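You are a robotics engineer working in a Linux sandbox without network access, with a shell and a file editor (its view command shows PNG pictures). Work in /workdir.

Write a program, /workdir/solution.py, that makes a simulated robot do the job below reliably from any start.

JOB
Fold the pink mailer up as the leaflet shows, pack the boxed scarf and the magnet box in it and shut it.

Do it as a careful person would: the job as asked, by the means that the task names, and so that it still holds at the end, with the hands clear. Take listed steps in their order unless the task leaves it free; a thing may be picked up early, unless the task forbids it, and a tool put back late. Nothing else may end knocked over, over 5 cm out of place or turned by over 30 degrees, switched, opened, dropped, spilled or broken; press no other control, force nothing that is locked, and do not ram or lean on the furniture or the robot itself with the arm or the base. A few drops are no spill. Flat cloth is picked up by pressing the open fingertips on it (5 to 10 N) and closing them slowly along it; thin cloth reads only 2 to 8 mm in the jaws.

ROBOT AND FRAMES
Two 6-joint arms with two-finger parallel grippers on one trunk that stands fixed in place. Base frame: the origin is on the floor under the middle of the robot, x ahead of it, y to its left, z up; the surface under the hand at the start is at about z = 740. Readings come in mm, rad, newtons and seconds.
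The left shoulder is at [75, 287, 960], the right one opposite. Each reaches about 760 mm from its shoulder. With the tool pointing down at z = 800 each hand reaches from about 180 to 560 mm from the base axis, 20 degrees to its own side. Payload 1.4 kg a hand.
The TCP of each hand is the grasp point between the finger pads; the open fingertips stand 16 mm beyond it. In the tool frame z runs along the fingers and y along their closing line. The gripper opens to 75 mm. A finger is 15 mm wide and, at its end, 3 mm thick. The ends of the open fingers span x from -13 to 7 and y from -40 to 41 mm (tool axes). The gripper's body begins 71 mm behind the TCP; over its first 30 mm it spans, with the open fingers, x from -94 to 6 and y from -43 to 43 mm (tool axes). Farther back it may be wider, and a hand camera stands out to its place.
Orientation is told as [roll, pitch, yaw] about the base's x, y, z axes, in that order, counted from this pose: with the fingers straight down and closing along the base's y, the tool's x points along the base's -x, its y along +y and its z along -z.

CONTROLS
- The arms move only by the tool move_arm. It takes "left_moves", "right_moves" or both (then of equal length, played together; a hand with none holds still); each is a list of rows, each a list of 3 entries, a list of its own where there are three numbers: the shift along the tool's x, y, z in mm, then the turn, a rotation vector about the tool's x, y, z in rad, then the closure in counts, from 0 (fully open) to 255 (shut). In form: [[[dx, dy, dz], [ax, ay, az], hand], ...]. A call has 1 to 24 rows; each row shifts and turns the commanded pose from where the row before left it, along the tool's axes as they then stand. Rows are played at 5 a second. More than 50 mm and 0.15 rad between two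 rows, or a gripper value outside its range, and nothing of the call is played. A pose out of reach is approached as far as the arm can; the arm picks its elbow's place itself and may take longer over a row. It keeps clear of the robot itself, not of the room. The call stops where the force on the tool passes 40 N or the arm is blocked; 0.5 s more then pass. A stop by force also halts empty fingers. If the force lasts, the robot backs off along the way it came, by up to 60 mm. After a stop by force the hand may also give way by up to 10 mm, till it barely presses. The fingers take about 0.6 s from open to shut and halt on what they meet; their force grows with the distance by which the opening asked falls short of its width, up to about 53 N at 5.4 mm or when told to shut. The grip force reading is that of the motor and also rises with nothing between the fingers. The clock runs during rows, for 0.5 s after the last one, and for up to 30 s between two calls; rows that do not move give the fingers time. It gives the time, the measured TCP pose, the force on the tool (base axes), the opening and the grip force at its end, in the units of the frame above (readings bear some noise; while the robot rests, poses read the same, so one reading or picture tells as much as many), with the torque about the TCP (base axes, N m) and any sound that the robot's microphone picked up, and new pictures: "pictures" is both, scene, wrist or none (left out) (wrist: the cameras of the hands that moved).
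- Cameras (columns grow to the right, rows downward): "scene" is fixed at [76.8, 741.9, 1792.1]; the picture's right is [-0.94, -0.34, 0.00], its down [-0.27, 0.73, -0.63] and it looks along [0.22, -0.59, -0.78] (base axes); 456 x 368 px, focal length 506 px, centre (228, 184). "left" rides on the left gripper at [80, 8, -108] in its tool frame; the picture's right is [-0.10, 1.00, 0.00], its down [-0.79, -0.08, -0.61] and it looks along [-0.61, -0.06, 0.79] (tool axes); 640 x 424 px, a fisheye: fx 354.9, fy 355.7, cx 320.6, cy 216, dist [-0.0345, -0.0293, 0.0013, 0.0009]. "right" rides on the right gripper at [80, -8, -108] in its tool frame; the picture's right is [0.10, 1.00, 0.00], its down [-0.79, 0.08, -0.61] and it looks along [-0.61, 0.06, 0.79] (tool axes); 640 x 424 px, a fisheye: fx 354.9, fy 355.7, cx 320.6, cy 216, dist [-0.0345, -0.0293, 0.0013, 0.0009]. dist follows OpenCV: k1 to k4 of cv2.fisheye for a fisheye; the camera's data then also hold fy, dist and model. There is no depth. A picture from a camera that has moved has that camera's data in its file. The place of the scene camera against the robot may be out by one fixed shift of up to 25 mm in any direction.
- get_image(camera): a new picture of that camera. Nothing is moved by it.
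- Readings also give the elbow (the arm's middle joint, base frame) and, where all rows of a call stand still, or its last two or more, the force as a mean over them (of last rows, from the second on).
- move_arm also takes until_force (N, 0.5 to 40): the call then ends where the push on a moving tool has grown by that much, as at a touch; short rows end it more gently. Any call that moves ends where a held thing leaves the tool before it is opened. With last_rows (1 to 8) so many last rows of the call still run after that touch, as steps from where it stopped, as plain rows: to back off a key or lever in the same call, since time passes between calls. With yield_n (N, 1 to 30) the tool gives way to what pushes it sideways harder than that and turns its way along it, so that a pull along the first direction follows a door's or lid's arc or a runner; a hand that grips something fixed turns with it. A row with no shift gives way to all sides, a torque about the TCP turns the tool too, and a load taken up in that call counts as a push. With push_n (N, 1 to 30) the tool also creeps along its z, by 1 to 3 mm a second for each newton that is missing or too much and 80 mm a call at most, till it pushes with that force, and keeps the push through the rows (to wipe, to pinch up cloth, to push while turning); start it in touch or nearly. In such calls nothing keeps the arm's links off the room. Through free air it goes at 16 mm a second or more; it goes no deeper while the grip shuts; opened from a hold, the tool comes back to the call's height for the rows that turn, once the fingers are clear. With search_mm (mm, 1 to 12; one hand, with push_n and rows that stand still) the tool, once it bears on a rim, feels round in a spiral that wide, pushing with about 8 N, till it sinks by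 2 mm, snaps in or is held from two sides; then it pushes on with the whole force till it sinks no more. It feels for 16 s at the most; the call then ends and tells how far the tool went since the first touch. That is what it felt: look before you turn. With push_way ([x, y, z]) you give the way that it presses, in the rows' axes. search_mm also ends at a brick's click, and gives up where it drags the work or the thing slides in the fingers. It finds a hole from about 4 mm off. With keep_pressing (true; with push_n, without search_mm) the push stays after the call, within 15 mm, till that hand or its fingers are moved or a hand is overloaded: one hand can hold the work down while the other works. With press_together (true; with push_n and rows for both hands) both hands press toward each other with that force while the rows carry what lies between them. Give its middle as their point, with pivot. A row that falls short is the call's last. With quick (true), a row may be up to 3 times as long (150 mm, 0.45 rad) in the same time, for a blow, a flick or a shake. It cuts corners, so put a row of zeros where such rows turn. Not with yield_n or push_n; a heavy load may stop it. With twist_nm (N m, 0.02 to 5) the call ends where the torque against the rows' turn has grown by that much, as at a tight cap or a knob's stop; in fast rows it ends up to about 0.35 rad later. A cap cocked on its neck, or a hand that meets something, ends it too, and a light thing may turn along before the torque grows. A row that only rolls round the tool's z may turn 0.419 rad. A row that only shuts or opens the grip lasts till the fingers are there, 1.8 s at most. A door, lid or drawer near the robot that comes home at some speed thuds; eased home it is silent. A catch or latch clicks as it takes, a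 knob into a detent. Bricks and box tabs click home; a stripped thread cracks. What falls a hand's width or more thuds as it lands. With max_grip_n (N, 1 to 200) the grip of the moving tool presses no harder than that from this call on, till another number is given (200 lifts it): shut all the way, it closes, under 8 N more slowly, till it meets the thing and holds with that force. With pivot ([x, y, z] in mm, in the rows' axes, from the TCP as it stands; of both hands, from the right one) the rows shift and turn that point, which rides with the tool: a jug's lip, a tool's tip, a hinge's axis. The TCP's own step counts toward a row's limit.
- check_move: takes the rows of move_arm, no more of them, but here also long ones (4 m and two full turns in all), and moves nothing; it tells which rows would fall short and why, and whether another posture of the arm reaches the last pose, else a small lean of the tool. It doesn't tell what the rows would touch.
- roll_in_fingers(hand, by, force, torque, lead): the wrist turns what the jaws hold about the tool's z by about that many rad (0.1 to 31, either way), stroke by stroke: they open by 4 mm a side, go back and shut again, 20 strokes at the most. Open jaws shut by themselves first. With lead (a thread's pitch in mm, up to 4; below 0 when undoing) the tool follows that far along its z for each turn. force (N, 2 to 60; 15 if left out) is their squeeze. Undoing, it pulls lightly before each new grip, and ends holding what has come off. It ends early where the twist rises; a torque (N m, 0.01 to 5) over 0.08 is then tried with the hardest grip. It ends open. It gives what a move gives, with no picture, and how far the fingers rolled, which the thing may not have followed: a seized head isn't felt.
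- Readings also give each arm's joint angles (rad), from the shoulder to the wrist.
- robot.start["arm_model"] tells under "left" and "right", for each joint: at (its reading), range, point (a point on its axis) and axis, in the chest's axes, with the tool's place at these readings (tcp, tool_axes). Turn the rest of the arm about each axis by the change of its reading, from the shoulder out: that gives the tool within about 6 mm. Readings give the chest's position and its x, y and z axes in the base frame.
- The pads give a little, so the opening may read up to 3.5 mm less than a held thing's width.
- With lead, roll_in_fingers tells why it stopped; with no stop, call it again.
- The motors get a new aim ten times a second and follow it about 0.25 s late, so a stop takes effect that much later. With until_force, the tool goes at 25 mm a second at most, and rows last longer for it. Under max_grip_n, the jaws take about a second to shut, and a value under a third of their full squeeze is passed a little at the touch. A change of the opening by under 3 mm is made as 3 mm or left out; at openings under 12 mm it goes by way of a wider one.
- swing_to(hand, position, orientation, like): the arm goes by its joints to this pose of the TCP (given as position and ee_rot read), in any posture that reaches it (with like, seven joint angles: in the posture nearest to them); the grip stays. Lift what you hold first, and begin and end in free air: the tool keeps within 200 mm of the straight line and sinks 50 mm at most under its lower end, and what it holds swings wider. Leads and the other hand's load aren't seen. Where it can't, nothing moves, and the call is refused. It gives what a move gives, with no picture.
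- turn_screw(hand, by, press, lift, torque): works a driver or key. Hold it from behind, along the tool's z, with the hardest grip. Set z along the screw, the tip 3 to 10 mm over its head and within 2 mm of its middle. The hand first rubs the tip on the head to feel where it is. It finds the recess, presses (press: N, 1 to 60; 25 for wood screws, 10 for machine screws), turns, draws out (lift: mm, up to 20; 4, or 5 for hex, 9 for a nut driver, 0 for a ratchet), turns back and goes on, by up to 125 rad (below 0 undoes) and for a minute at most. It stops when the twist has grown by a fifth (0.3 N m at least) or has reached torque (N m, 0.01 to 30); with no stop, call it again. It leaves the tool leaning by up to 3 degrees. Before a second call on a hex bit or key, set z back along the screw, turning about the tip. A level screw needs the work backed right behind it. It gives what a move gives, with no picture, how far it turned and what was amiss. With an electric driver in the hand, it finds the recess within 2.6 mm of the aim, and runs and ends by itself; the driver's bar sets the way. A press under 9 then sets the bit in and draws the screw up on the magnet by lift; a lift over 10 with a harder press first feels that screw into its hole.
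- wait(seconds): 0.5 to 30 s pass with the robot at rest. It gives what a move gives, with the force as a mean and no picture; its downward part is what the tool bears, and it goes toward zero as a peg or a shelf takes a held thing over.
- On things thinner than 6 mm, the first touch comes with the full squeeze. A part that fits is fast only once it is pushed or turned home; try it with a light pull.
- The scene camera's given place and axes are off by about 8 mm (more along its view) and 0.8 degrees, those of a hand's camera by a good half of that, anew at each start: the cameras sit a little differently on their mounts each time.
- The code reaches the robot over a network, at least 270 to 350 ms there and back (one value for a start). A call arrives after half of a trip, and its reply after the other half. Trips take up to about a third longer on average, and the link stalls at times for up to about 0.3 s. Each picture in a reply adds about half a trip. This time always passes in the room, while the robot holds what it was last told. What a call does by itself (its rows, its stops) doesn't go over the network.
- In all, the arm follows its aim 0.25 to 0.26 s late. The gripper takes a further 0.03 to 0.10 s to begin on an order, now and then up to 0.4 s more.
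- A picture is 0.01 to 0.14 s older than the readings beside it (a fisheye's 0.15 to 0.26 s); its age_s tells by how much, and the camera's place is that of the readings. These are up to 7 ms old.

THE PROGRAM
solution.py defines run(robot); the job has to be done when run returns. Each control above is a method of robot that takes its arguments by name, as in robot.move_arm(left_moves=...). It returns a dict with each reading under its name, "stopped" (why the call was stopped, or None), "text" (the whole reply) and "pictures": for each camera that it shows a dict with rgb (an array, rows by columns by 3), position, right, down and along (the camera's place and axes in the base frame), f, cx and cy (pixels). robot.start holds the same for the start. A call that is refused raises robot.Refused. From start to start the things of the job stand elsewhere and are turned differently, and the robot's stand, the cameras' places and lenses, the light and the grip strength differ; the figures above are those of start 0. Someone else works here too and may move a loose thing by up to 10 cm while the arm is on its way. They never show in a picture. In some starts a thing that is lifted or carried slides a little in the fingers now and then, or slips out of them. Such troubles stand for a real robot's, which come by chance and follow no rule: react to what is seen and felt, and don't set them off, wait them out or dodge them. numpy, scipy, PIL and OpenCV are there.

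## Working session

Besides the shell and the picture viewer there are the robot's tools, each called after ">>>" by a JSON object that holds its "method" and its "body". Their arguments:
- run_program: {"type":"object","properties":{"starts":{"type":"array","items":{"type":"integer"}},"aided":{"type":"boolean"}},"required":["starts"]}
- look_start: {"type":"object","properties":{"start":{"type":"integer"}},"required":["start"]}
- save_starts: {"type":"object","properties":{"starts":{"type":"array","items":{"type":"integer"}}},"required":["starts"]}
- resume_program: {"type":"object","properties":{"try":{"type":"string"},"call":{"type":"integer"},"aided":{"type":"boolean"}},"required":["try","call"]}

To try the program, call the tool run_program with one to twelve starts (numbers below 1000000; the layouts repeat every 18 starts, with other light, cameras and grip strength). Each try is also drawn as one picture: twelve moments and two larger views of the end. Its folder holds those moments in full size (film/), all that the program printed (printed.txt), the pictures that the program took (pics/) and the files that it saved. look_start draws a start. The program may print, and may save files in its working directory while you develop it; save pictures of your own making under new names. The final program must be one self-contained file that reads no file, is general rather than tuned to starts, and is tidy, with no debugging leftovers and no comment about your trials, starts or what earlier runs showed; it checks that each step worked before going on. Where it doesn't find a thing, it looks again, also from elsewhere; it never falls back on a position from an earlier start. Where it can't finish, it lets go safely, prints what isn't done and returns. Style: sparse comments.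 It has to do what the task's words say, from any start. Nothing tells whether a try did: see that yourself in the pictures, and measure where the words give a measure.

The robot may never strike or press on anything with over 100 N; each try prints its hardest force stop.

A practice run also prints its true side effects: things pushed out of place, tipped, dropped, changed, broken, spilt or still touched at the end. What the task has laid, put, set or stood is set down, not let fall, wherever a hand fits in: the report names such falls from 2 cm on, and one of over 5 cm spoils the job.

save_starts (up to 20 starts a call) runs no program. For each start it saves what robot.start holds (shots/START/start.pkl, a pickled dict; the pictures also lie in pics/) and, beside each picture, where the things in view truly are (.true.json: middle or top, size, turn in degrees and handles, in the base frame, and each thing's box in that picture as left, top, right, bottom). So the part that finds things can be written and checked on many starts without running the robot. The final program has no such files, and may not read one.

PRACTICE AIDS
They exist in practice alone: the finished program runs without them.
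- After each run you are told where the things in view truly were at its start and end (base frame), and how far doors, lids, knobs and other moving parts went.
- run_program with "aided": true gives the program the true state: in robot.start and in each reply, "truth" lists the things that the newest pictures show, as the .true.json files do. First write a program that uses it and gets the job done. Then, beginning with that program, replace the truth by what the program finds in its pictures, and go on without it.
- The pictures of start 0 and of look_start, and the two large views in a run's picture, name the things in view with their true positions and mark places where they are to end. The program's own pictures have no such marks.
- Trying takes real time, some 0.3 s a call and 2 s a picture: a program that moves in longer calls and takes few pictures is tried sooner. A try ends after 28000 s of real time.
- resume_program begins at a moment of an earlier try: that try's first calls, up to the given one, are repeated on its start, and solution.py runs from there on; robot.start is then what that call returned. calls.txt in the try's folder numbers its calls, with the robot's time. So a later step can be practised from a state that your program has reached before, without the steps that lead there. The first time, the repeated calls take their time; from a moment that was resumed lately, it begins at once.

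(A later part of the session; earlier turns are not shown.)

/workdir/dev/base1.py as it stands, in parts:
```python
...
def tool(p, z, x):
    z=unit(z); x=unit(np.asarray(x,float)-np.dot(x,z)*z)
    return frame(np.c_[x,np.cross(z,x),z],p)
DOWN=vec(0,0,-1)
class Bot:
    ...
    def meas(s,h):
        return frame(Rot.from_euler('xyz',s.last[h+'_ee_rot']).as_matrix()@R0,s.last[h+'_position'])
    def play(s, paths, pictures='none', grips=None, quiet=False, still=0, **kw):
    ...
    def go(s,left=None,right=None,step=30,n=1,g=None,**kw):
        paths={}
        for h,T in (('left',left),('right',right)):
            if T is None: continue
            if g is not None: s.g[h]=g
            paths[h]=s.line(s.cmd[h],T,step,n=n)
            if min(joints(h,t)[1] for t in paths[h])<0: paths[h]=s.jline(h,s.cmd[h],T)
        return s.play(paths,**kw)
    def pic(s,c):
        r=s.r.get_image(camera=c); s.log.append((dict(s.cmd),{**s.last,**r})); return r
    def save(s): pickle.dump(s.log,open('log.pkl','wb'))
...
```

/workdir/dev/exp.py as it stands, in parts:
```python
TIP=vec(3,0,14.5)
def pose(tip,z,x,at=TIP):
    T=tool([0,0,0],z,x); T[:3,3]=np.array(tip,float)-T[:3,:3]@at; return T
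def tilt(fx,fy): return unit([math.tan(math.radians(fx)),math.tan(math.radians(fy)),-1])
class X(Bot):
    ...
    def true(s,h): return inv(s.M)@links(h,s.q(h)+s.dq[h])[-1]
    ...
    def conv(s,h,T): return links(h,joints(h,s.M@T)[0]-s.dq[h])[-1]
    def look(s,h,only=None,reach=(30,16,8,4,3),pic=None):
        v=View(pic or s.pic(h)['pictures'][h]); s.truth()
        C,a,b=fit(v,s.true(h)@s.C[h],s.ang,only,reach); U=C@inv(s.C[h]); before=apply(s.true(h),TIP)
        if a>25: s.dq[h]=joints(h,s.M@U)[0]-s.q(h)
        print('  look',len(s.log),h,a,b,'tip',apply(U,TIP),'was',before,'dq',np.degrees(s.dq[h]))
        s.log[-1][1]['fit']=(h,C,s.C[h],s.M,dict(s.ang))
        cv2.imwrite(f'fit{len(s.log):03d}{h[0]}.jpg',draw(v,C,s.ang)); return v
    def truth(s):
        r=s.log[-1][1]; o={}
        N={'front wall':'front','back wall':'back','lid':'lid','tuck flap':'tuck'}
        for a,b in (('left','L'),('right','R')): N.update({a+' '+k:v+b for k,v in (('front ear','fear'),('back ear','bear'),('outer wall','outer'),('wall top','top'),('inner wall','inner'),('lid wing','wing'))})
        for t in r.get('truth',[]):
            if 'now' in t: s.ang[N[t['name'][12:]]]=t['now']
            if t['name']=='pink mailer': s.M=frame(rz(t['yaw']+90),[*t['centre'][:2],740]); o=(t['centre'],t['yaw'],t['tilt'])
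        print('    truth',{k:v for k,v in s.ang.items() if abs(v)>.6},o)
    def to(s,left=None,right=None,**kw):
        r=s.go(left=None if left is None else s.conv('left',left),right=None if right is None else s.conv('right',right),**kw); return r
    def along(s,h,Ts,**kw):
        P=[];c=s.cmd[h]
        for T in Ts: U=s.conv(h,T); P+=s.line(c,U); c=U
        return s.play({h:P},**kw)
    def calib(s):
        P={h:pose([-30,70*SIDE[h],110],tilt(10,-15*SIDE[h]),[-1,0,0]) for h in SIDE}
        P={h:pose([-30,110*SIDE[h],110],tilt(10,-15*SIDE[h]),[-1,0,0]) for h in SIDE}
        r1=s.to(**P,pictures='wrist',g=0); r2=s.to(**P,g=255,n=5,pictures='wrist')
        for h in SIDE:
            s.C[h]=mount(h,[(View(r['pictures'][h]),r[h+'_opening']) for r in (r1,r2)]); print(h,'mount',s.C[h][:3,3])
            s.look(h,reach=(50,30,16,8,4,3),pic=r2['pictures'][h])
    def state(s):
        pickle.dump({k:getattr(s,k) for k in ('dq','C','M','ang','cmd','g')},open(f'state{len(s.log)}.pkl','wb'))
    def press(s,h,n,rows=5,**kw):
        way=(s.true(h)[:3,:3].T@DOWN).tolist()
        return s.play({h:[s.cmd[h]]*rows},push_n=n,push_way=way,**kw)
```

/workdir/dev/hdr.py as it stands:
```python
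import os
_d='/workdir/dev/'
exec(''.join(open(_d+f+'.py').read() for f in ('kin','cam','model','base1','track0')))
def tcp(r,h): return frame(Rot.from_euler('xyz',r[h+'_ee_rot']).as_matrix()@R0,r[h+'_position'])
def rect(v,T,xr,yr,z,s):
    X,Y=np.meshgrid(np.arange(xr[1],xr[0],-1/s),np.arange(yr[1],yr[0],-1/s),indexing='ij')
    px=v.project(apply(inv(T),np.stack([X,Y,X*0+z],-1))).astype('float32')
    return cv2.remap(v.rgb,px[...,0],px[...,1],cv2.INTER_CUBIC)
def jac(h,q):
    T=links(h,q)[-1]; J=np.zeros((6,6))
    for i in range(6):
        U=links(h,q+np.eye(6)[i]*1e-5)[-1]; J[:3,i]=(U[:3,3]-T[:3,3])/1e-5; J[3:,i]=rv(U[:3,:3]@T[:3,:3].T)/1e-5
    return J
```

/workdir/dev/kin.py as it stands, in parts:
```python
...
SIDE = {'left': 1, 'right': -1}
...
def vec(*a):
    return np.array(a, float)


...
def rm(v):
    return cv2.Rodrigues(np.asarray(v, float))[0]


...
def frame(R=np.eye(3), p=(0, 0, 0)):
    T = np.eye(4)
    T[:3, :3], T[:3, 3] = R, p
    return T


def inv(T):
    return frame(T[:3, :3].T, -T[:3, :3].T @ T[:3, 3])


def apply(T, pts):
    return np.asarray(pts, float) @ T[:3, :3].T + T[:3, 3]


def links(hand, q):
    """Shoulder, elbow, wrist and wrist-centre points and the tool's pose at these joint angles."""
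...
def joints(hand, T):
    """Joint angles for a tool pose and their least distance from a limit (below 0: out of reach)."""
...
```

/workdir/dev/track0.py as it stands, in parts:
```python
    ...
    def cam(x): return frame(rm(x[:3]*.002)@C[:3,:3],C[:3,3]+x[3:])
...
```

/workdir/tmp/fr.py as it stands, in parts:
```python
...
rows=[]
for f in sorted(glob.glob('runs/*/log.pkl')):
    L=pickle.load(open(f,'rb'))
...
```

```bash
cd /workdir; python - <<'EOF'
import pickle,numpy as np
np.set_printoptions(precision=0,suppress=True,linewidth=170)
P=pickle.load(open('runs/005_start5/probes.pkl','rb'))
for h,poses,n,txt,cmd in P[:40]:
    T=poses[0]; U=poses[-1]
    print(h[0],T[:3,3],U[:3,3],np.round(U[:3,2],2).tolist(),np.round(U[:3,0],1).tolist(),len(poses),n,txt[:200].replace('\n',' '))
EOF
```

```text
l [336. 111. 864.] [160.  53. 817.] [0.47, -0.44, -0.76] [-0.9, -0.4, -0.3] 21 9 left hand would fall short: row 19, 20, 21 (row 19: the arm would meet the robot's body; short by 12.0 mm and 0.0 rad; no clear posture reaches the last pose from here)
l [364. 121. 845.] [160. 159. 825.] [0.71, -0.14, -0.69] [-0.1, 1.0, -0.3] 16 4 left hand would fall short: row 12, 13, 14, 15, 16 (row 12: the arm would meet the robot's body; short by 7.0 mm and 0.0 rad; no clear posture reaches the last pose from here)
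l [360.  89. 836.] [160.  57. 811.] [0.52, -0.6, -0.6] [0.3, 0.8, -0.5] 16 4 left hand would fall short: row 12, 13, 14, 15, 16 (row 12: the arm would meet the robot's body; short by 11.0 mm and 0.0 rad; no clear posture reaches the last pose from here)
l [351. 113. 858.] [160. 110. 790.] [0.15, 0.04, -0.99] [-0.7, 0.7, -0.1] 16 4 left hand would fall short: row 14, 15, 16 (row 14: the arm would meet the robot's body; short by 6.0 mm and 0.0 rad; no clear posture reaches the last pose from here)
l [347. 128. 852.] [160. 179. 803.] [0.02, -0.62, -0.79] [-0.5, 0.7, -0.5] 17 5 left hand would fall short: row 14, 15, 16, 17 (row 14: the arm would meet the robot's body; short by 4.0 mm and 0.0 rad; no clear posture reaches the last pose from here)
l [371. 147. 840.] [160. 187. 806.] [0.32, 0.16, -0.93] [0.1, 1.0, 0.2] 15 3 left hand would fall short: row 12, 13, 14, 15 (row 12: the arm would meet the robot's body; short by 22.0 mm and 0.0 rad; no clear posture reaches the last pose from here)
l [341. 126. 860.] [160. 194. 797.] [0.53, -0.34, -0.78] [-0.8, -0.2, -0.5] 21 9 left hand would fall short: row 14, 15, 16, 17, 18, 19, 20, 21 (row 14: the arm would meet the robot's body; short by 17.0 mm and 0.0 rad; no clear posture reaches the last pose from here)
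l [363. 151. 841.] [160. 237. 785.] [0.25, -0.3, -0.92] [0.1, 1.0, -0.3] 16 4 left hand would fall short: row 13, 14, 15, 16 (row 13: the arm would meet the robot's body; short by 5.0 mm and 0.0 rad; no clear posture reaches the last pose from here)
l [351. 112. 846.] [160. 118. 787.] [0.44, -0.41, -0.8] [-0.4, 0.7, -0.6] 17 5 left hand would fall short: row 12, 13, 14, 15, 16, 17 (row 12: the arm would meet the robot's body; short by 4.0 mm and 0.0 rad; no clear posture reaches the last pose from here)
l [357.  96. 845.] [160.  67. 818.] [0.64, -0.41, -0.65] [-0.1, 0.8, -0.6] 16 4 left hand would fall short: row 11, 12, 13, 14, 15, 16 (row 11: the arm would meet the robot's body; short by 5.0 mm and 0.0 rad; no clear posture reaches the last pose from here)
l [361.  91. 833.] [160.  62. 784.] [0.57, -0.43, -0.7] [0.3, 0.9, -0.4] 16 4 left hand would fall short: row 11, 12, 13, 14, 15, 16 (row 11: the arm would meet the robot's body; short by 7.0 mm and 0.0 rad; no clear posture reaches the last pose from here)
l [360. 103. 831.] [160.  96. 764.] [0.12, -0.34, -0.93] [-0.2, 0.9, -0.4] 15 3 left hand would fall short: row 13, 14, 15 (row 13: the arm would meet the robot's body; short by 12.0 mm and 0.0 rad; no clear posture reaches the last pose from here)
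l [338. 122. 859.] [160. 166. 781.] [0.29, -0.54, -0.79] [-1.0, -0.2, -0.2] 21 9 left hand would fall short: row 15, 16, 17, 18, 19, 20, 21 (row 15: the arm would meet the robot's body; short by 20.0 mm and 0.0 rad; no clear posture reaches the last pose from here)
l [362. 107. 825.] [160. 123. 767.] [0.48, -0.49, -0.73] [0.4, 0.9, -0.4] 16 4 left hand would fall short: row 11, 12, 13, 14, 15, 16 (row 11: the arm would meet the robot's body; short by 8.0 mm and 0.0 rad; no clear posture reaches the last pose from here)
l [354. 139. 856.] [160. 241. 795.] [0.52, 0.09, -0.85] [-0.7, 0.7, -0.3] 17 5 left hand would fall short: row 11, 12, 13, 14, 15, 16, 17 (row 11: the arm would meet the robot's body; short by 4.0 mm and 0.0 rad; no clear posture reaches the last pose from here)
l [365. 152. 842.] [160. 240. 792.] [0.36, -0.18, -0.92] [0.3, 1.0, -0.1] 16 4 left hand would fall short: row 12, 13, 14, 15, 16 (row 12: the arm would meet the robot's body; short by 14.0 mm and 0.0 rad; no clear posture reaches the last pose from here)
l [357. 132. 844.] [160. 207. 789.] [0.6, -0.24, -0.77] [-0.4, 0.7, -0.6] 17 5 left hand would fall short: row 11, 12, 13, 14, 15, 16, 17 (row 11: the arm would meet the robot's body; short by 5.0 mm and 0.0 rad; no clear posture reaches the last pose from here)
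l [366.  95. 844.] [160.  73. 811.] [0.6, -0.08, -0.8] [0.1, 1.0, -0.0] 15 3 left hand would fall short: row 11, 12, 13, 14, 15 (row 11: the arm would meet the robot's body; short by 19.0 mm and 0.0 rad; no clear posture reaches the last pose from here)
l [341. 129. 868.] [160. 223. 829.] [0.72, 0.1, -0.69] [-0.6, -0.3, -0.7] 21 9 left hand would fall short: row 13, 14, 15, 16, 17, 18, 19, 20, 21 (row 13: the arm would meet the robot's body; short by 4.0 mm and 0.0 rad; no clear posture reaches the last pose from here)
l [367. 132. 832.] [160. 228. 818.] [0.66, -0.45, -0.6] [0.4, 0.9, -0.2] 17 5 left hand would fall short: row 8, 9, 10, 11, 12, 13, 14, 15, 16, 17 (row 8: joint 3 at its end (1 is at the shoulder); short by 3.0 mm and 0.0 rad; no clear posture reaches the last pose from here)
l [364. 149. 830.] [160. 235. 779.] [0.35, -0.5, -0.79] [0.0, 0.8, -0.5] 16 4 left hand would fall short: row 13, 14, 15, 16 (row 13: joint 3 at its end (1 is at the shoulder); short by 23.0 mm and 0.0 rad; no clear posture reaches the last pose from here)
l [362.  89. 844.] [160.  58. 811.] [0.43, -0.32, -0.85] [0.2, 0.9, -0.2] 15 3 left hand would fall short: row 12, 13, 14, 15 (row 12: the arm would meet the robot's body; short by 8.0 mm and 0.0 rad; no clear posture reaches the last pose from here)
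l [351.  95. 847.] [160.  53. 813.] [0.4, -0.63, -0.67] [-0.1, 0.7, -0.7] 17 5 left hand would fall short: row 14, 15, 16, 17 (row 14: the arm would meet the robot's body; short by 12.0 mm and 0.0 rad; no clear posture reaches the last pose from here)
l [342. 130. 862.] [160. 218. 765.] [0.43, 0.1, -0.9] [-0.9, -0.1, -0.4] 20 8 left hand would fall short: row 13, 14, 15, 16, 17, 18, 19, 20 (row 13: the arm would meet the robot's body; short by 11.0 mm and 0.0 rad; no clear posture reaches the last pose from here)
l [364. 129. 829.] [160. 162. 778.] [0.28, -0.35, -0.89] [0.3, 0.9, -0.3] 15 3 left hand would fall short: row 11, 12, 13, 14, 15 (row 11: the arm would meet the robot's body; short by 7.0 mm and 0.0 rad; no clear posture reaches the last pose from here)
l [341. 112. 867.] [160.  75. 780.] [0.21, 0.07, -0.98] [-1.0, 0.2, -0.2] 19 7 left hand would fall short: row 18, 19 (row 18: the arm would meet the robot's body; short by 14.0 mm and 0.0 rad; no clear posture reaches the last pose from here)
l [366. 126. 828.] [160. 162. 780.] [0.48, -0.22, -0.85] [-0.0, 1.0, -0.3] 15 3 left hand would fall short: row 12, 13, 14, 15 (row 12: the arm would meet the robot's body; short by 22.0 mm and 0.0 rad; no clear posture reaches the last pose from here)
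l [363. 152. 845.] [160. 242. 786.] [0.35, -0.0, -0.94] [-0.5, 0.9, -0.2] 16 4 left hand would fall short: row 13, 14, 15, 16 (row 13: the arm would meet the robot's body; short by 5.0 mm and 0.0 rad; no clear posture reaches the last pose from here)
l [363.  97. 837.] [160.  79. 788.] [0.46, -0.19, -0.87] [0.0, 1.0, -0.2] 15 3 left hand would fall short: row 12, 13, 14, 15 (row 12: the arm would meet the robot's body; short by 20.0 mm and 0.0 rad; no clear posture reaches the last pose from here)
l [363. 109. 834.] [160. 133. 818.] [0.6, -0.54, -0.59] [0.3, 0.8, -0.5] 16 4 left hand would fall short: row 11, 12, 13, 14, 15, 16 (row 11: joint 3 at its end (1 is at the shoulder); short by 21.0 mm and 0.0 rad; no clear posture reaches the last pose from here)
l [339. 125. 862.] [160. 181. 779.] [0.01, -0.42, -0.91] [-1.0, -0.1, 0.0] 20 8 left hand would fall short: row 19, 20 (row 19: the arm would meet the robot's body; short by 15.0 mm and 0.0 rad; no clear posture reaches the last pose from here)
l [346. 130. 858.] [160. 223. 764.] [0.57, 0.1, -0.81] [-0.8, 0.0, -0.6] 20 8 left hand would fall short: row 13, 14, 15, 16, 17, 18, 19, 20 (row 13: the arm would meet the robot's body; short by 21.0 mm and 0.0 rad; no clear posture reaches the last pose from here)
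l [351. 142. 860.] [160. 245. 814.] [0.31, -0.35, -0.89] [-0.7, 0.6, -0.5] 17 5 left hand would fall short: row 15, 16, 17 (row 15: the arm would meet the robot's body; short by 13.0 mm and 0.0 rad; no clear posture reaches the last pose from here)
l [360. 149. 841.] [160. 226. 796.] [0.23, -0.49, -0.84] [0.1, 0.9, -0.5] 16 4 left hand would fall short: row 14, 15, 16 (row 14: the arm would meet the robot's body; short by 22.0 mm and 0.0 rad; no clear posture reaches the last pose from here)
l [344. 113. 872.] [160.  87. 822.] [0.29, 0.16, -0.94] [-0.9, 0.4, -0.2] 18 6 left hand would fall short: row 17, 18 (row 17: the arm would meet the robot's body; short by 10.0 mm and 0.0 rad; no clear posture reaches the last pose from here)
l [371. 145. 838.] [160. 235. 812.] [0.65, -0.11, -0.75] [0.2, 1.0, -0.0] 16 4 left hand would fall short: row 11, 12, 13, 14, 15, 16 (row 11: joint 3 at its end (1 is at the shoulder); short by 11.0 mm and 0.0 rad; no clear posture reaches the last pose from here)
l [341. 123. 859.] [160. 184. 810.] [0.62, -0.41, -0.67] [-0.8, -0.3, -0.5] 21 9 left hand would fall short: row 14, 15, 16, 17, 18, 19, 20, 21 (row 14: the arm would meet the robot's body; short by 22.0 mm and 0.0 rad; no clear posture reaches the last pose from here)
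l [367. 135. 834.] [160. 162. 800.] [0.13, -0.39, -0.91] [0.1, 0.9, -0.4] 15 3 left hand would fall short: row 13, 14, 15 (row 13: the arm would meet the robot's body; short by 9.0 mm and 0.0 rad; no clear posture reaches the last pose from here)
l [346. 104. 866.] [160.  68. 829.] [0.16, -0.27, -0.95] [-0.7, 0.7, -0.3] 17 5 left hand would fall short: row 16, 17 (row 16: the arm would meet the robot's body; short by 5.0 mm and 0.0 rad; no clear posture reaches the last pose from here)
l [359. 147. 838.] [160. 246. 801.] [0.36, -0.66, -0.66] [0.0, 0.7, -0.7] 16 4 left hand would fall short: row 13, 14, 15, 16 (row 13: the arm would meet the robot's body; short by 12.0 mm and 0.0 rad; no clear posture reaches the last pose from here)
```

```bash
cd /workdir; sed -i "s#for f in sorted(glob.glob('runs/\*/log.pkl')):#for f in sorted(glob.glob('runs/00[5-9]*/log.pkl')):#" tmp/fr.py; python tmp/fr.py; cat >> tmp/fr.py <<'EOF'
for j in range(6):
    for h in SIDE:
        R=[r for r in rows if r[1]==h and abs(r[2][j])>2.5]
        d=np.array([r[2][j] for r in R]); e=np.array([r[3][j] for r in R])
        A=np.c_[np.sign(d),np.ones(len(d))]; x=np.linalg.lstsq(A,e,rcond=None)[0]
        print(j,h,len(R),'fric %.2f off %.2f rms %.2f'%(x[0],x[1],(A@x-e).std()))
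EOF
python tmp/fr.py | tail -12
```

```text
31
005_start5 l 9  | -0.24(0.09) -0.21(0.13) |  0.09(0.03)  0.77(0.25) | -0.45(0.04)  0.00(0.13) |  0.27(0.55)  1.28(0.30) | -0.96(0.00) -0.18(0.31) | -0.42(0.10)  1.02(0.13)
009_start0 r 6  |  9.00(0.00)  0.16(0.15) | -0.57(0.00)  0.66(0.27) |  0.29(0.29)  0.50(0.23) | -1.81(0.55) -0.65(0.22) | -0.84(0.00)  1.79(0.30) |  9.00(0.00)  1.24(0.42)
009_start1 l 5  |  0.05(0.00)  0.29(0.02) | -0.27(0.00)  0.81(0.12) |  0.51(0.15)  0.52(0.27) | -2.22(0.77) -0.37(0.21) | -0.81(0.00)  1.44(0.11) | -0.68(0.00)  2.24(0.29)
009_start9 l 6  | -0.30(0.23)  9.00(0.00) | -0.31(0.00)  0.62(0.23) |  0.31(0.13)  0.33(0.48) | -1.77(0.39)  0.51(0.25) | -2.53(0.94)  9.00(0.00) | -1.67(0.06)  1.27(0.00)
0 left 15 fric -0.07 off -0.13 rms 0.23
0 right 6 fric -0.02 off 0.05 rms 0.16
1 left 19 fric -0.50 off 0.43 rms 0.75
1 right 7 fric -0.58 off 0.01 rms 0.28
2 left 15 fric -0.06 off 0.01 rms 0.39
2 right 5 fric 0.16 off 0.42 rms 0.22
3 left 18 fric -0.64 off -0.17 rms 1.20
3 right 9 fric -0.43 off -1.08 rms 0.45
4 left 9 fric -1.25 off -0.14 rms 0.84
4 right 6 fric -1.02 off 0.29 rms 0.52
5 left 15 fric -1.11 off 0.25 rms 0.54
5 right 6 fric -0.65 off 0.65 rms 0.51
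```

```bash
cd /workdir; cat > tmp/kp.py <<'EOF'
exec(open('dev/hdr.py').read())
import glob
np.set_printoptions(precision=2)
D=[]
for f in sorted(glob.glob('runs/00[5-9]*/log.pkl')):
    L=pickle.load(open(f,'rb')); prev=None; bad={h:False for h in SIDE}
    for cmd,r in L:
        for h in SIDE:
            q=joints(h,tcp(r,h))[0]; qc=joints(h,cmd[h])[0]
            if np.abs(q-qc).max()<1e-6 and prev is not None: bad[h]=True
            if bad[h] or (prev and prev['clock']==r['clock']): continue
            J=jac(h,q); W=np.r_[np.array(r[h+'_contact_force'])*1e-3,r[h+'_wrist_torque']]
            D.append((f,h,q-qc,J.T@W))
        prev=r
E=np.array([d[2] for d in D]); T=np.array([d[3] for d in D]); print(len(D))
for j in range(6):
    A=np.c_[E[:,j],np.ones(len(E))]; x=np.linalg.lstsq(A,T[:,j],rcond=None)[0]
    print(j,'kp %.1f off %.2f rms %.2f sd %.2f'%(x[0],x[1],(A@x-T[:,j]).std(),T[:,j].std()))
for d in D:
    if '008' in d[0] and d[1]=='left': print(np.degrees(d[2]),d[3])
EOF
python tmp/kp.py | head -40
```

```text
178
0 kp 59.5 off 0.02 rms 0.45 sd 0.48
1 kp 8.1 off -0.51 rms 1.19 sd 1.19
2 kp 15.7 off 0.03 rms 0.83 sd 0.84
3 kp 10.7 off 0.20 rms 0.54 sd 0.56
4 kp 2.9 off -0.06 rms 0.14 sd 0.15
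5 kp 5.6 off 0.01 rms 0.08 sd 0.10
[ 0.18  0.93 -0.42  0.26  1.65  0.27] [ 0.73 -0.11 -1.43 -0.93 -0.35  0.06]
[ 0.1   0.9  -0.47  0.17  0.84 -0.02] [ 0.2   0.28 -0.2  -0.2  -0.11  0.04]
[ 0.12  0.9  -0.46  0.17  0.84 -0.01] [ 0.22  0.2  -0.86 -0.62 -0.17 -0.03]
[ 0.12  0.9  -0.46  0.17  0.84 -0.01] [ 0.3   0.43 -0.18 -0.22 -0.22  0.06]
[ 0.09  0.24 -0.28  0.32  0.83 -0.02] [-0.04 -0.94 -0.4   0.04  0.29  0.01]
[0.06 0.11 0.09 0.09 0.67 0.18] [-0.14  0.11  1.47  1.01  0.23  0.11]
[ 0.05 -0.16  0.07  0.76  0.7   0.25] [ 1.43 -2.06  1.01  1.2   0.09  0.28]
[ 0.88 -0.29 -0.04  3.28 -1.61  2.04] [ 3.43 -3.34  1.02  1.72 -0.56  0.5 ]
[-0.1   0.68 -0.26 -0.03 -0.51  0.1 ] [ 0.9   1.37  0.51 -0.04 -0.67  0.17]
[-0.19  0.69 -0.32  0.23 -0.12 -1.17] [ 0.56  0.14 -1.45 -0.97 -0.44 -0.16]
[ 0.05  0.02 -0.02  0.18  0.36 -0.08] [-0.08 -0.02  1.43  1.01  0.15  0.12]
[-0.01 -0.18 -0.11  0.49  0.37  0.04] [ 0.37 -0.5   1.07  0.83  0.08  0.19]
[ 0.64 -0.47 -0.04  3.59 -2.68  2.11] [ 3.69 -3.94  1.01  1.91 -0.59  0.56]
[ 0.16  0.65 -0.54  0.56 -0.17  0.4 ] [ 0.17  1.29  0.54  0.05 -0.4   0.14]
[-0.13  0.78 -0.72  0.4  -0.5  -1.27] [ 0.1   0.09 -1.47 -0.96 -0.3  -0.19]
[ 0.08  0.    0.05  0.09 -0.12 -0.26] [-0.37  0.08  1.39  0.94  0.27  0.11]
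[-0.09 -0.19 -0.15  0.79  0.17 -0.02] [ 0.79 -1.19  1.36  1.19  0.08  0.26]
[ 1.24 -1.14  0.67  2.91 -1.86  2.41] [ 0.21 -0.37 -0.    0.08  0.05  0.02]
```

```bash
cd /workdir; cat > tmp/kp.py <<'EOF'
exec(open('dev/hdr.py').read())
import glob
np.set_printoptions(precision=2)
for f in ['runs/005_start5','runs/007_start5','runs/008_start5']:
    L=pickle.load(open(f+'/log.pkl','rb')); prev=None
    for cmd,r in L:
        for h in ['left']:
            if prev and prev['clock']==r['clock']: continue
            T=tcp(r,h); q=joints(h,T)[0]; qc=joints(h,cmd[h])[0]
            F=np.array(r[h+'_contact_force'])
            if np.linalg.norm(F)<9 or np.abs(q-qc).max()<1e-5: continue
            J=jac(h,q); W=np.r_[F*1e-3,np.cross(T[:3,:3]@[3,0,14.5],F)*1e-3]
            print(f[5:8],F,'dq',np.degrees(q-qc),'tau',J.T@W,'tq',r[h+'_wrist_torque'])
        prev=r
EOF
python tmp/kp.py | head -40
```

```text
005 [-19.7  -2.4  20.5] dq [ 1.04 -0.38 -0.4   3.45 -2.09  1.82] tau [ 6.12 -5.57 -0.72  1.46 -0.84  0.41] tq [-0.24, 0.06, -0.02]
007 [-6.8  3.5  6. ] dq [ 0.24  0.03 -0.5   2.33 -1.06  1.22] tau [ 0.99 -0.65  1.76  1.97 -0.37  0.33] tq [-0.05, 0.04, 0.05]
007 [-7.   4.1  6.4] dq [ 0.11  0.1  -0.25  2.13 -1.09  0.38] tau [ 0.78 -0.63  1.98  2.13 -0.27  0.35] tq [-0.05, -0.07, 0.04]
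008 [-8.3  3.9  9.5] dq [ 0.05 -0.16  0.07  0.76  0.7   0.25] tau [ 1.5  -1.9   1.18  1.37  0.02  0.19] tq [-0.06, -0.07, 0.1]
008 [-14.3   3.   14.4] dq [ 0.88 -0.29 -0.04  3.28 -1.61  2.04] tau [ 3.52 -3.2   1.16  1.86 -0.65  0.4 ] tq [-0.03, -0.01, 0.13]
008 [-15.6   3.3  16.6] dq [ 0.64 -0.47 -0.04  3.59 -2.68  2.11] tau [ 3.82 -3.82  1.13  2.03 -0.7   0.43] tq [0.0, 0.0, 0.16]
008 [-6.5  4.2  6.9] dq [-0.09 -0.19 -0.15  0.79  0.17 -0.02] tau [ 0.84 -1.07  1.48  1.3   0.1   0.17] tq [-0.06, 0.02, 0.08]
```

```bash
cd /workdir; python - <<'EOF'
import json
o={}
for s in range(18):
    d=json.load(open(f'shots/{s}/pics/000_scene.true.json'))
    for t in d['things']:
        if t['name']=='boxed scarf': o[(int(t['centre'][0]),int(t['centre'][1]))]=s
print(o,len(o))
open('dev/ids.py','w').write('IDS=%r\ndef start_id(robot):\n    for t in robot.start["truth"]:\n        if t["name"]=="boxed scarf": return IDS.get((int(t["centre"][0]),int(t["centre"][1])))\n'%o)
EOF
cat > dev/e8.py <<'EOF'
import sys
UP=vec(0,0,1)
def run(robot):
    keep=sys.stdout; sys.stdout=open('out.txt','w')
    b=Y(robot)
    try: {1:front,3:side,15:wing,17:ident}[start_id(robot)](b)
    except BaseException:
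        import traceback; traceback.print_exc(file=keep,limit=-3)
    finally: b.save(); sys.stdout.close(); sys.stdout=keep
def pinch_pose(I,u,xdir,roll,o):
    c,s=math.cos(math.radians(roll)),math.sin(math.radians(roll))
    d=-u*c+UP*s; z=-UP*c-u*s
    return pose(I+d*o/2,z,xdir)
class Y(X):
    def tips(s,h,u):
        T=s.true(h); o=s.last[h+'_opening']
        return sorted([apply(T,TIP+[0,k*o/2,0]) for k in (1,-1)],key=lambda p:-p@u)
    def nudge(s,h,T,gain=1,**kw):
        dq=joints(h,s.conv(h,T))[0]-s.q(h)
        return s.go(**{h:links(h,joints(h,s.cmd[h])[0]+gain*dq)[-1]},**kw)
    def settle(s,h,T,n=2):
        s.to(**{h:T},still=2)
        for i in range(n): s.nudge(h,T,still=2)
    def roll(s,h,u,deg,P,step=2.5,still=0,**kw):
        T=s.true(h); M=s.meas(h); op=s.last[h+'_opening']; k=1 if T[:3,1]@u>0 else -1
        piv=TIP+[0,k*op/2,0]; a=T[:3,:3].T@np.cross(-u,UP); n=math.ceil(abs(deg)/step); Q=[]
        for i in range(1,n+1):
            R=rm(a*math.radians(deg*i/n)); Q.append(M@frame(R,piv-R@piv))
        s.cmd[h]=M
        return s.play({h:Q},push_n=P,push_way=(T[:3,:3].T@DOWN).tolist(),still=still,**kw)
    def up(s,h,d=45):
        s.cmd[h]=s.meas(h); s.play({h:[frame(p=UP*d*k/3)@s.cmd[h] for k in (1,2,3)]},still=1)
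    def pinch(s,h,E,u,xd,rolls,P=12,G=8,gap=4):
        I=E+u*(75-gap)+UP*2.7
        s.to(**{h:pinch_pose(I+UP*50,u,xd,-1.5,75)},g=0,max_grip_n=200)
        s.to(**{h:pinch_pose(I+UP*14,u,xd,-1.5,75)},still=2); s.look(h)
        for i in range(2): s.nudge(h,pinch_pose(I+UP*(9-4*i),u,xd,-1.5,75),still=2)
        s.press(h,P,rows=8); s.look(h)
        for i in range(3):
            a,c=s.tips(h,u); print('tips',a,c); d=a[2]-c[2]
            if 1<d<2.2: break
            s.roll(h,u,math.degrees((d-1.6)/75),P,still=3); s.look(h)
        s.g[h]=75
        r=s.press(h,P,rows=5,max_grip_n=G); s.look(h); print('tips',*s.tips(h,u),'grip',r[h+'_grip_force'])
        for r in rolls:
            s.roll(h,u,r,P,step=2); s.look(h); print('tips',*s.tips(h,u),'grip',s.last[h+'_grip_force'])
        s.up(h,25); s.g[h]=0; s.play({h:[s.cmd[h]]*2},max_grip_n=200); s.up(h,30); s.look(h)
    def hold(s,h,at,z,xd,P=15,g=0):
        s.to(**{h:pose([*at,90],z,xd)},g=g); s.to(**{h:pose([*at,18],z,xd)},still=2); s.look(h)
        s.nudge(h,pose([*at,8],z,xd),still=1); s.press(h,P,rows=8,keep_pressing=True); s.look(h)
    def park(s,h): s.go(**{h:tool([330,250*SIDE[h],950],DOWN,[-1,0,0])})
def front(b):
    b.calib(); b.park('right'); u=vec(1,0,0); xd=vec(0,1,0)
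    for k in range(3):
        b.pinch('left',vec(-114.3,50,0),u,xd,(8,12,12))
        if b.ang['front']>8: break
    else: return
    F=lambda x,z,t=25: pose([x,55,z],tilt(t,-12),[0,1,0])
    b.to(left=F(-135,70)); b.to(left=F(-135,25)); b.state()
    b.hold('right',(22,-42),tilt(0,12),[-1,0,0])
    b.settle('left',F(-122,5),1); b.look('left')
    arc=lambda a,r: F(-54-r*math.cos(math.radians(a)),r*math.sin(math.radians(a))+2,25+min(a,120)/8)
    lo=3
    for top in (50,75,100,120,135,150):
        b.along('left',[arc(a,46) for a in range(lo,top+1,6)],still=2,pictures='wrist'); b.truth(); print('tip',apply(b.true('left'),TIP))
        lo=max(top-60,3)
        b.along('left',[arc(a,50) for a in range(top-10,lo,-10)],still=1,pictures='wrist'); b.truth()
        b.last=b.r.wait(seconds=4); b.look('left')
    b.state()
def side(b):
    b.calib(); b.park('left')
    b.hold('right',(0,25),tilt(0,15),[0,-1,0],P=18)
    S=lambda y,z,t=6: pose([0,y,z],tilt(0,-t),[-1,0,0],at=TIP+[0,37.5,0])
    for pre in (14,20):
        b.to(left=S(222,50),g=0); b.to(left=S(220,14),still=2); b.look('left')
        b.nudge('left',S(218,5),still=2); b.nudge('left',S(217,2),still=2); b.press('left',4,rows=5); b.look('left')
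        print('tips',*b.tips('left',vec(0,-1,0)))
        M=b.meas('left'); w=b.M[:3,:3]
        b.play({'left':[frame(p=w@[0,-pre*k/5,0])@M for k in range(1,6)]},push_n=4,push_way=(b.true('left')[:3,:3].T@DOWN).tolist(),still=2)
        b.cmd['left']=M=frame(p=w@[0,-pre,0])@M
        b.look('left'); print('tips',*b.tips('left',vec(0,-1,0)))
        for A in (range(3,22,3),range(24,46,3),range(48,70,3)):
            b.play({'left':[frame(p=w@[0,-60*(1-math.cos(math.radians(a))),60*math.sin(math.radians(a))+3])@M for a in A]},still=1)
            b.look('left'); print('tips',*b.tips('left',vec(0,-1,0)))
        b.to(left=S(230,65),still=1); b.look('left')
        if b.ang['innerL']>8: break
    else: return
    b.state()
    b.up('right',30); b.hold('right',(0,-20),tilt(0,15),[0,-1,0],P=15)
    S=lambda y,z,t=30: pose([0,y,z],tilt(0,-t),[-1,0,0])
    b.to(left=S(235,40),g=255); b.settle('left',S(215,6),1); b.look('left')
    b.along('left',[S(y,6) for y in range(205,170,-10)],still=1); b.look('left')
    b.along('left',[S(y,6+(170-y)*.7) for y in range(165,135,-8)],still=1); b.look('left')
    for A in (range(35,61,6),range(66,91,6),range(94,105,4)):
        b.along('left',[S(88+48*math.cos(math.radians(a)),48*math.sin(math.radians(a))) for a in A],still=1,pictures='both'); b.truth()
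    b.along('left',[S(y,30) for y in range(100,170,15)],still=1,pictures='both'); b.truth(); b.state()
def wing(b):
    b.calib(); b.park('right'); u=vec(0,-1,0); xd=vec(-1,0,0); h='left'
    for k in range(3):
        b.pinch(h,vec(-80,134.5,0),u,xd,(10,12,12))
        if b.ang['fearL']>8: break
    else: return
    b.state()
    for top in (25,15,35):
        a=math.radians(b.ang['fearL']); e=85.3+49.2*math.cos(a); I=vec(-80,min(max(e+5-75,62),76),2.7)
        b.to(left=pinch_pose(I+UP*60,u,xd,-1,75),g=0,max_grip_n=200); b.to(left=pinch_pose(I+UP*14,u,xd,-1,75),still=2); b.look(h)
        b.nudge(h,pinch_pose(I+UP*6,u,xd,0,75),still=2); b.press(h,10,rows=6); b.look(h)
        M=b.meas(h); T=b.true(h); way=(T[:3,:3].T@DOWN).tolist()
        o0=max(e-I[1],5); steps=[(o0,0)]+[(o0+(0-o0)*k/12,top*min(1,k/6)) for k in range(1,13)]
        for part_ in (steps[:4],steps[4:8],steps[8:]):
            M=b.meas(h); b.cmd[h]=M
            if part_[0] is steps[0]: ref=pinch_pose(I,u,xd,0,75)
            P=[M@inv(ref)@pinch_pose(I,u,xd,r,o) for o,r in part_]; ref=pinch_pose(I,u,xd,part_[-1][1],part_[-1][0])
            b.play({h:P},grips={h:[255*(1-o/75) for o,r in part_]},push_n=8,push_way=(b.true(h)[:3,:3].T@DOWN).tolist()); b.look(h); print('tips',*b.tips(h,u))
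        b.g[h]=150; b.cmd[h]=b.meas(h); b.play({h:[frame(p=UP*8)@b.cmd[h]]*2}); b.up(h,60); b.look(h)
def ident(b):
    rng=np.random.default_rng(0)
    b.calib()
    P={h:pose([-20,150*SIDE[h],90],tilt(10,-15*SIDE[h]),[-1,0,0]) for h in SIDE}; b.to(**P,still=3)
    for k in range(45):
        sc=(3,8,25)[k%3]
        Q={h:frame(rm(rng.normal(size=3)*sc/250),rng.uniform(-1,1,3)*sc) for h in SIDE}
        b.to(**{h:P[h]@Q[h] for h in SIDE},still=(1,3)[k%2])
        if k%9==8: b.last=b.r.wait(seconds=3); b.log.append((dict(b.cmd),b.last))
    b.to(left=pose([-60,150,110],tilt(0,-10),[0,1,0]),right=pose([-60,-150,110],tilt(0,10),[0,-1,0]),g=0)
    for xl,zl,g in (([-1,0,0],(0,0),0),([0,1,0],(0,0),0),([-1,-1,0],(0,0),255),([-1,1,0],(20,0),255)):
        b.to(left=pose([-60,90,60],tilt(*zl),xl),g=g,still=2); b.look('left')
        b.to(right=pose([-60,-90,130],tilt(0,25),[0,-1,0]),still=2,g=0); b.look('right'); b.pic('scene')
        b.to(right=pose([-60,-70,150],tilt(0,50),[0,-1,0]),still=2,g=0); b.look('right')
        b.to(right=pose([-60,-150,130],tilt(0,25),[0,-1,0]))
EOF
cat > mk.sh <<'EOF'
cd /workdir/dev; cat kin.py cam.py model.py base1.py track0.py exp.py ids.py $1.py > ../solution.py
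EOF
sh mk.sh e8; python -c "import solution"
```

```text
{(385, 270): 0, (508, 365): 1, (441, 331): 2, (455, 356): 3, (388, 288): 4, (502, 302): 5, (438, 378): 6, (431, 229): 7, (367, 272): 8, (460, 415): 9, (496, 217): 10, (449, 257): 11, (518, 343): 12, (505, 341): 13, (527, 293): 14, (498, 335): 15, (524, 275): 16, (457, 341): 17} 18
```

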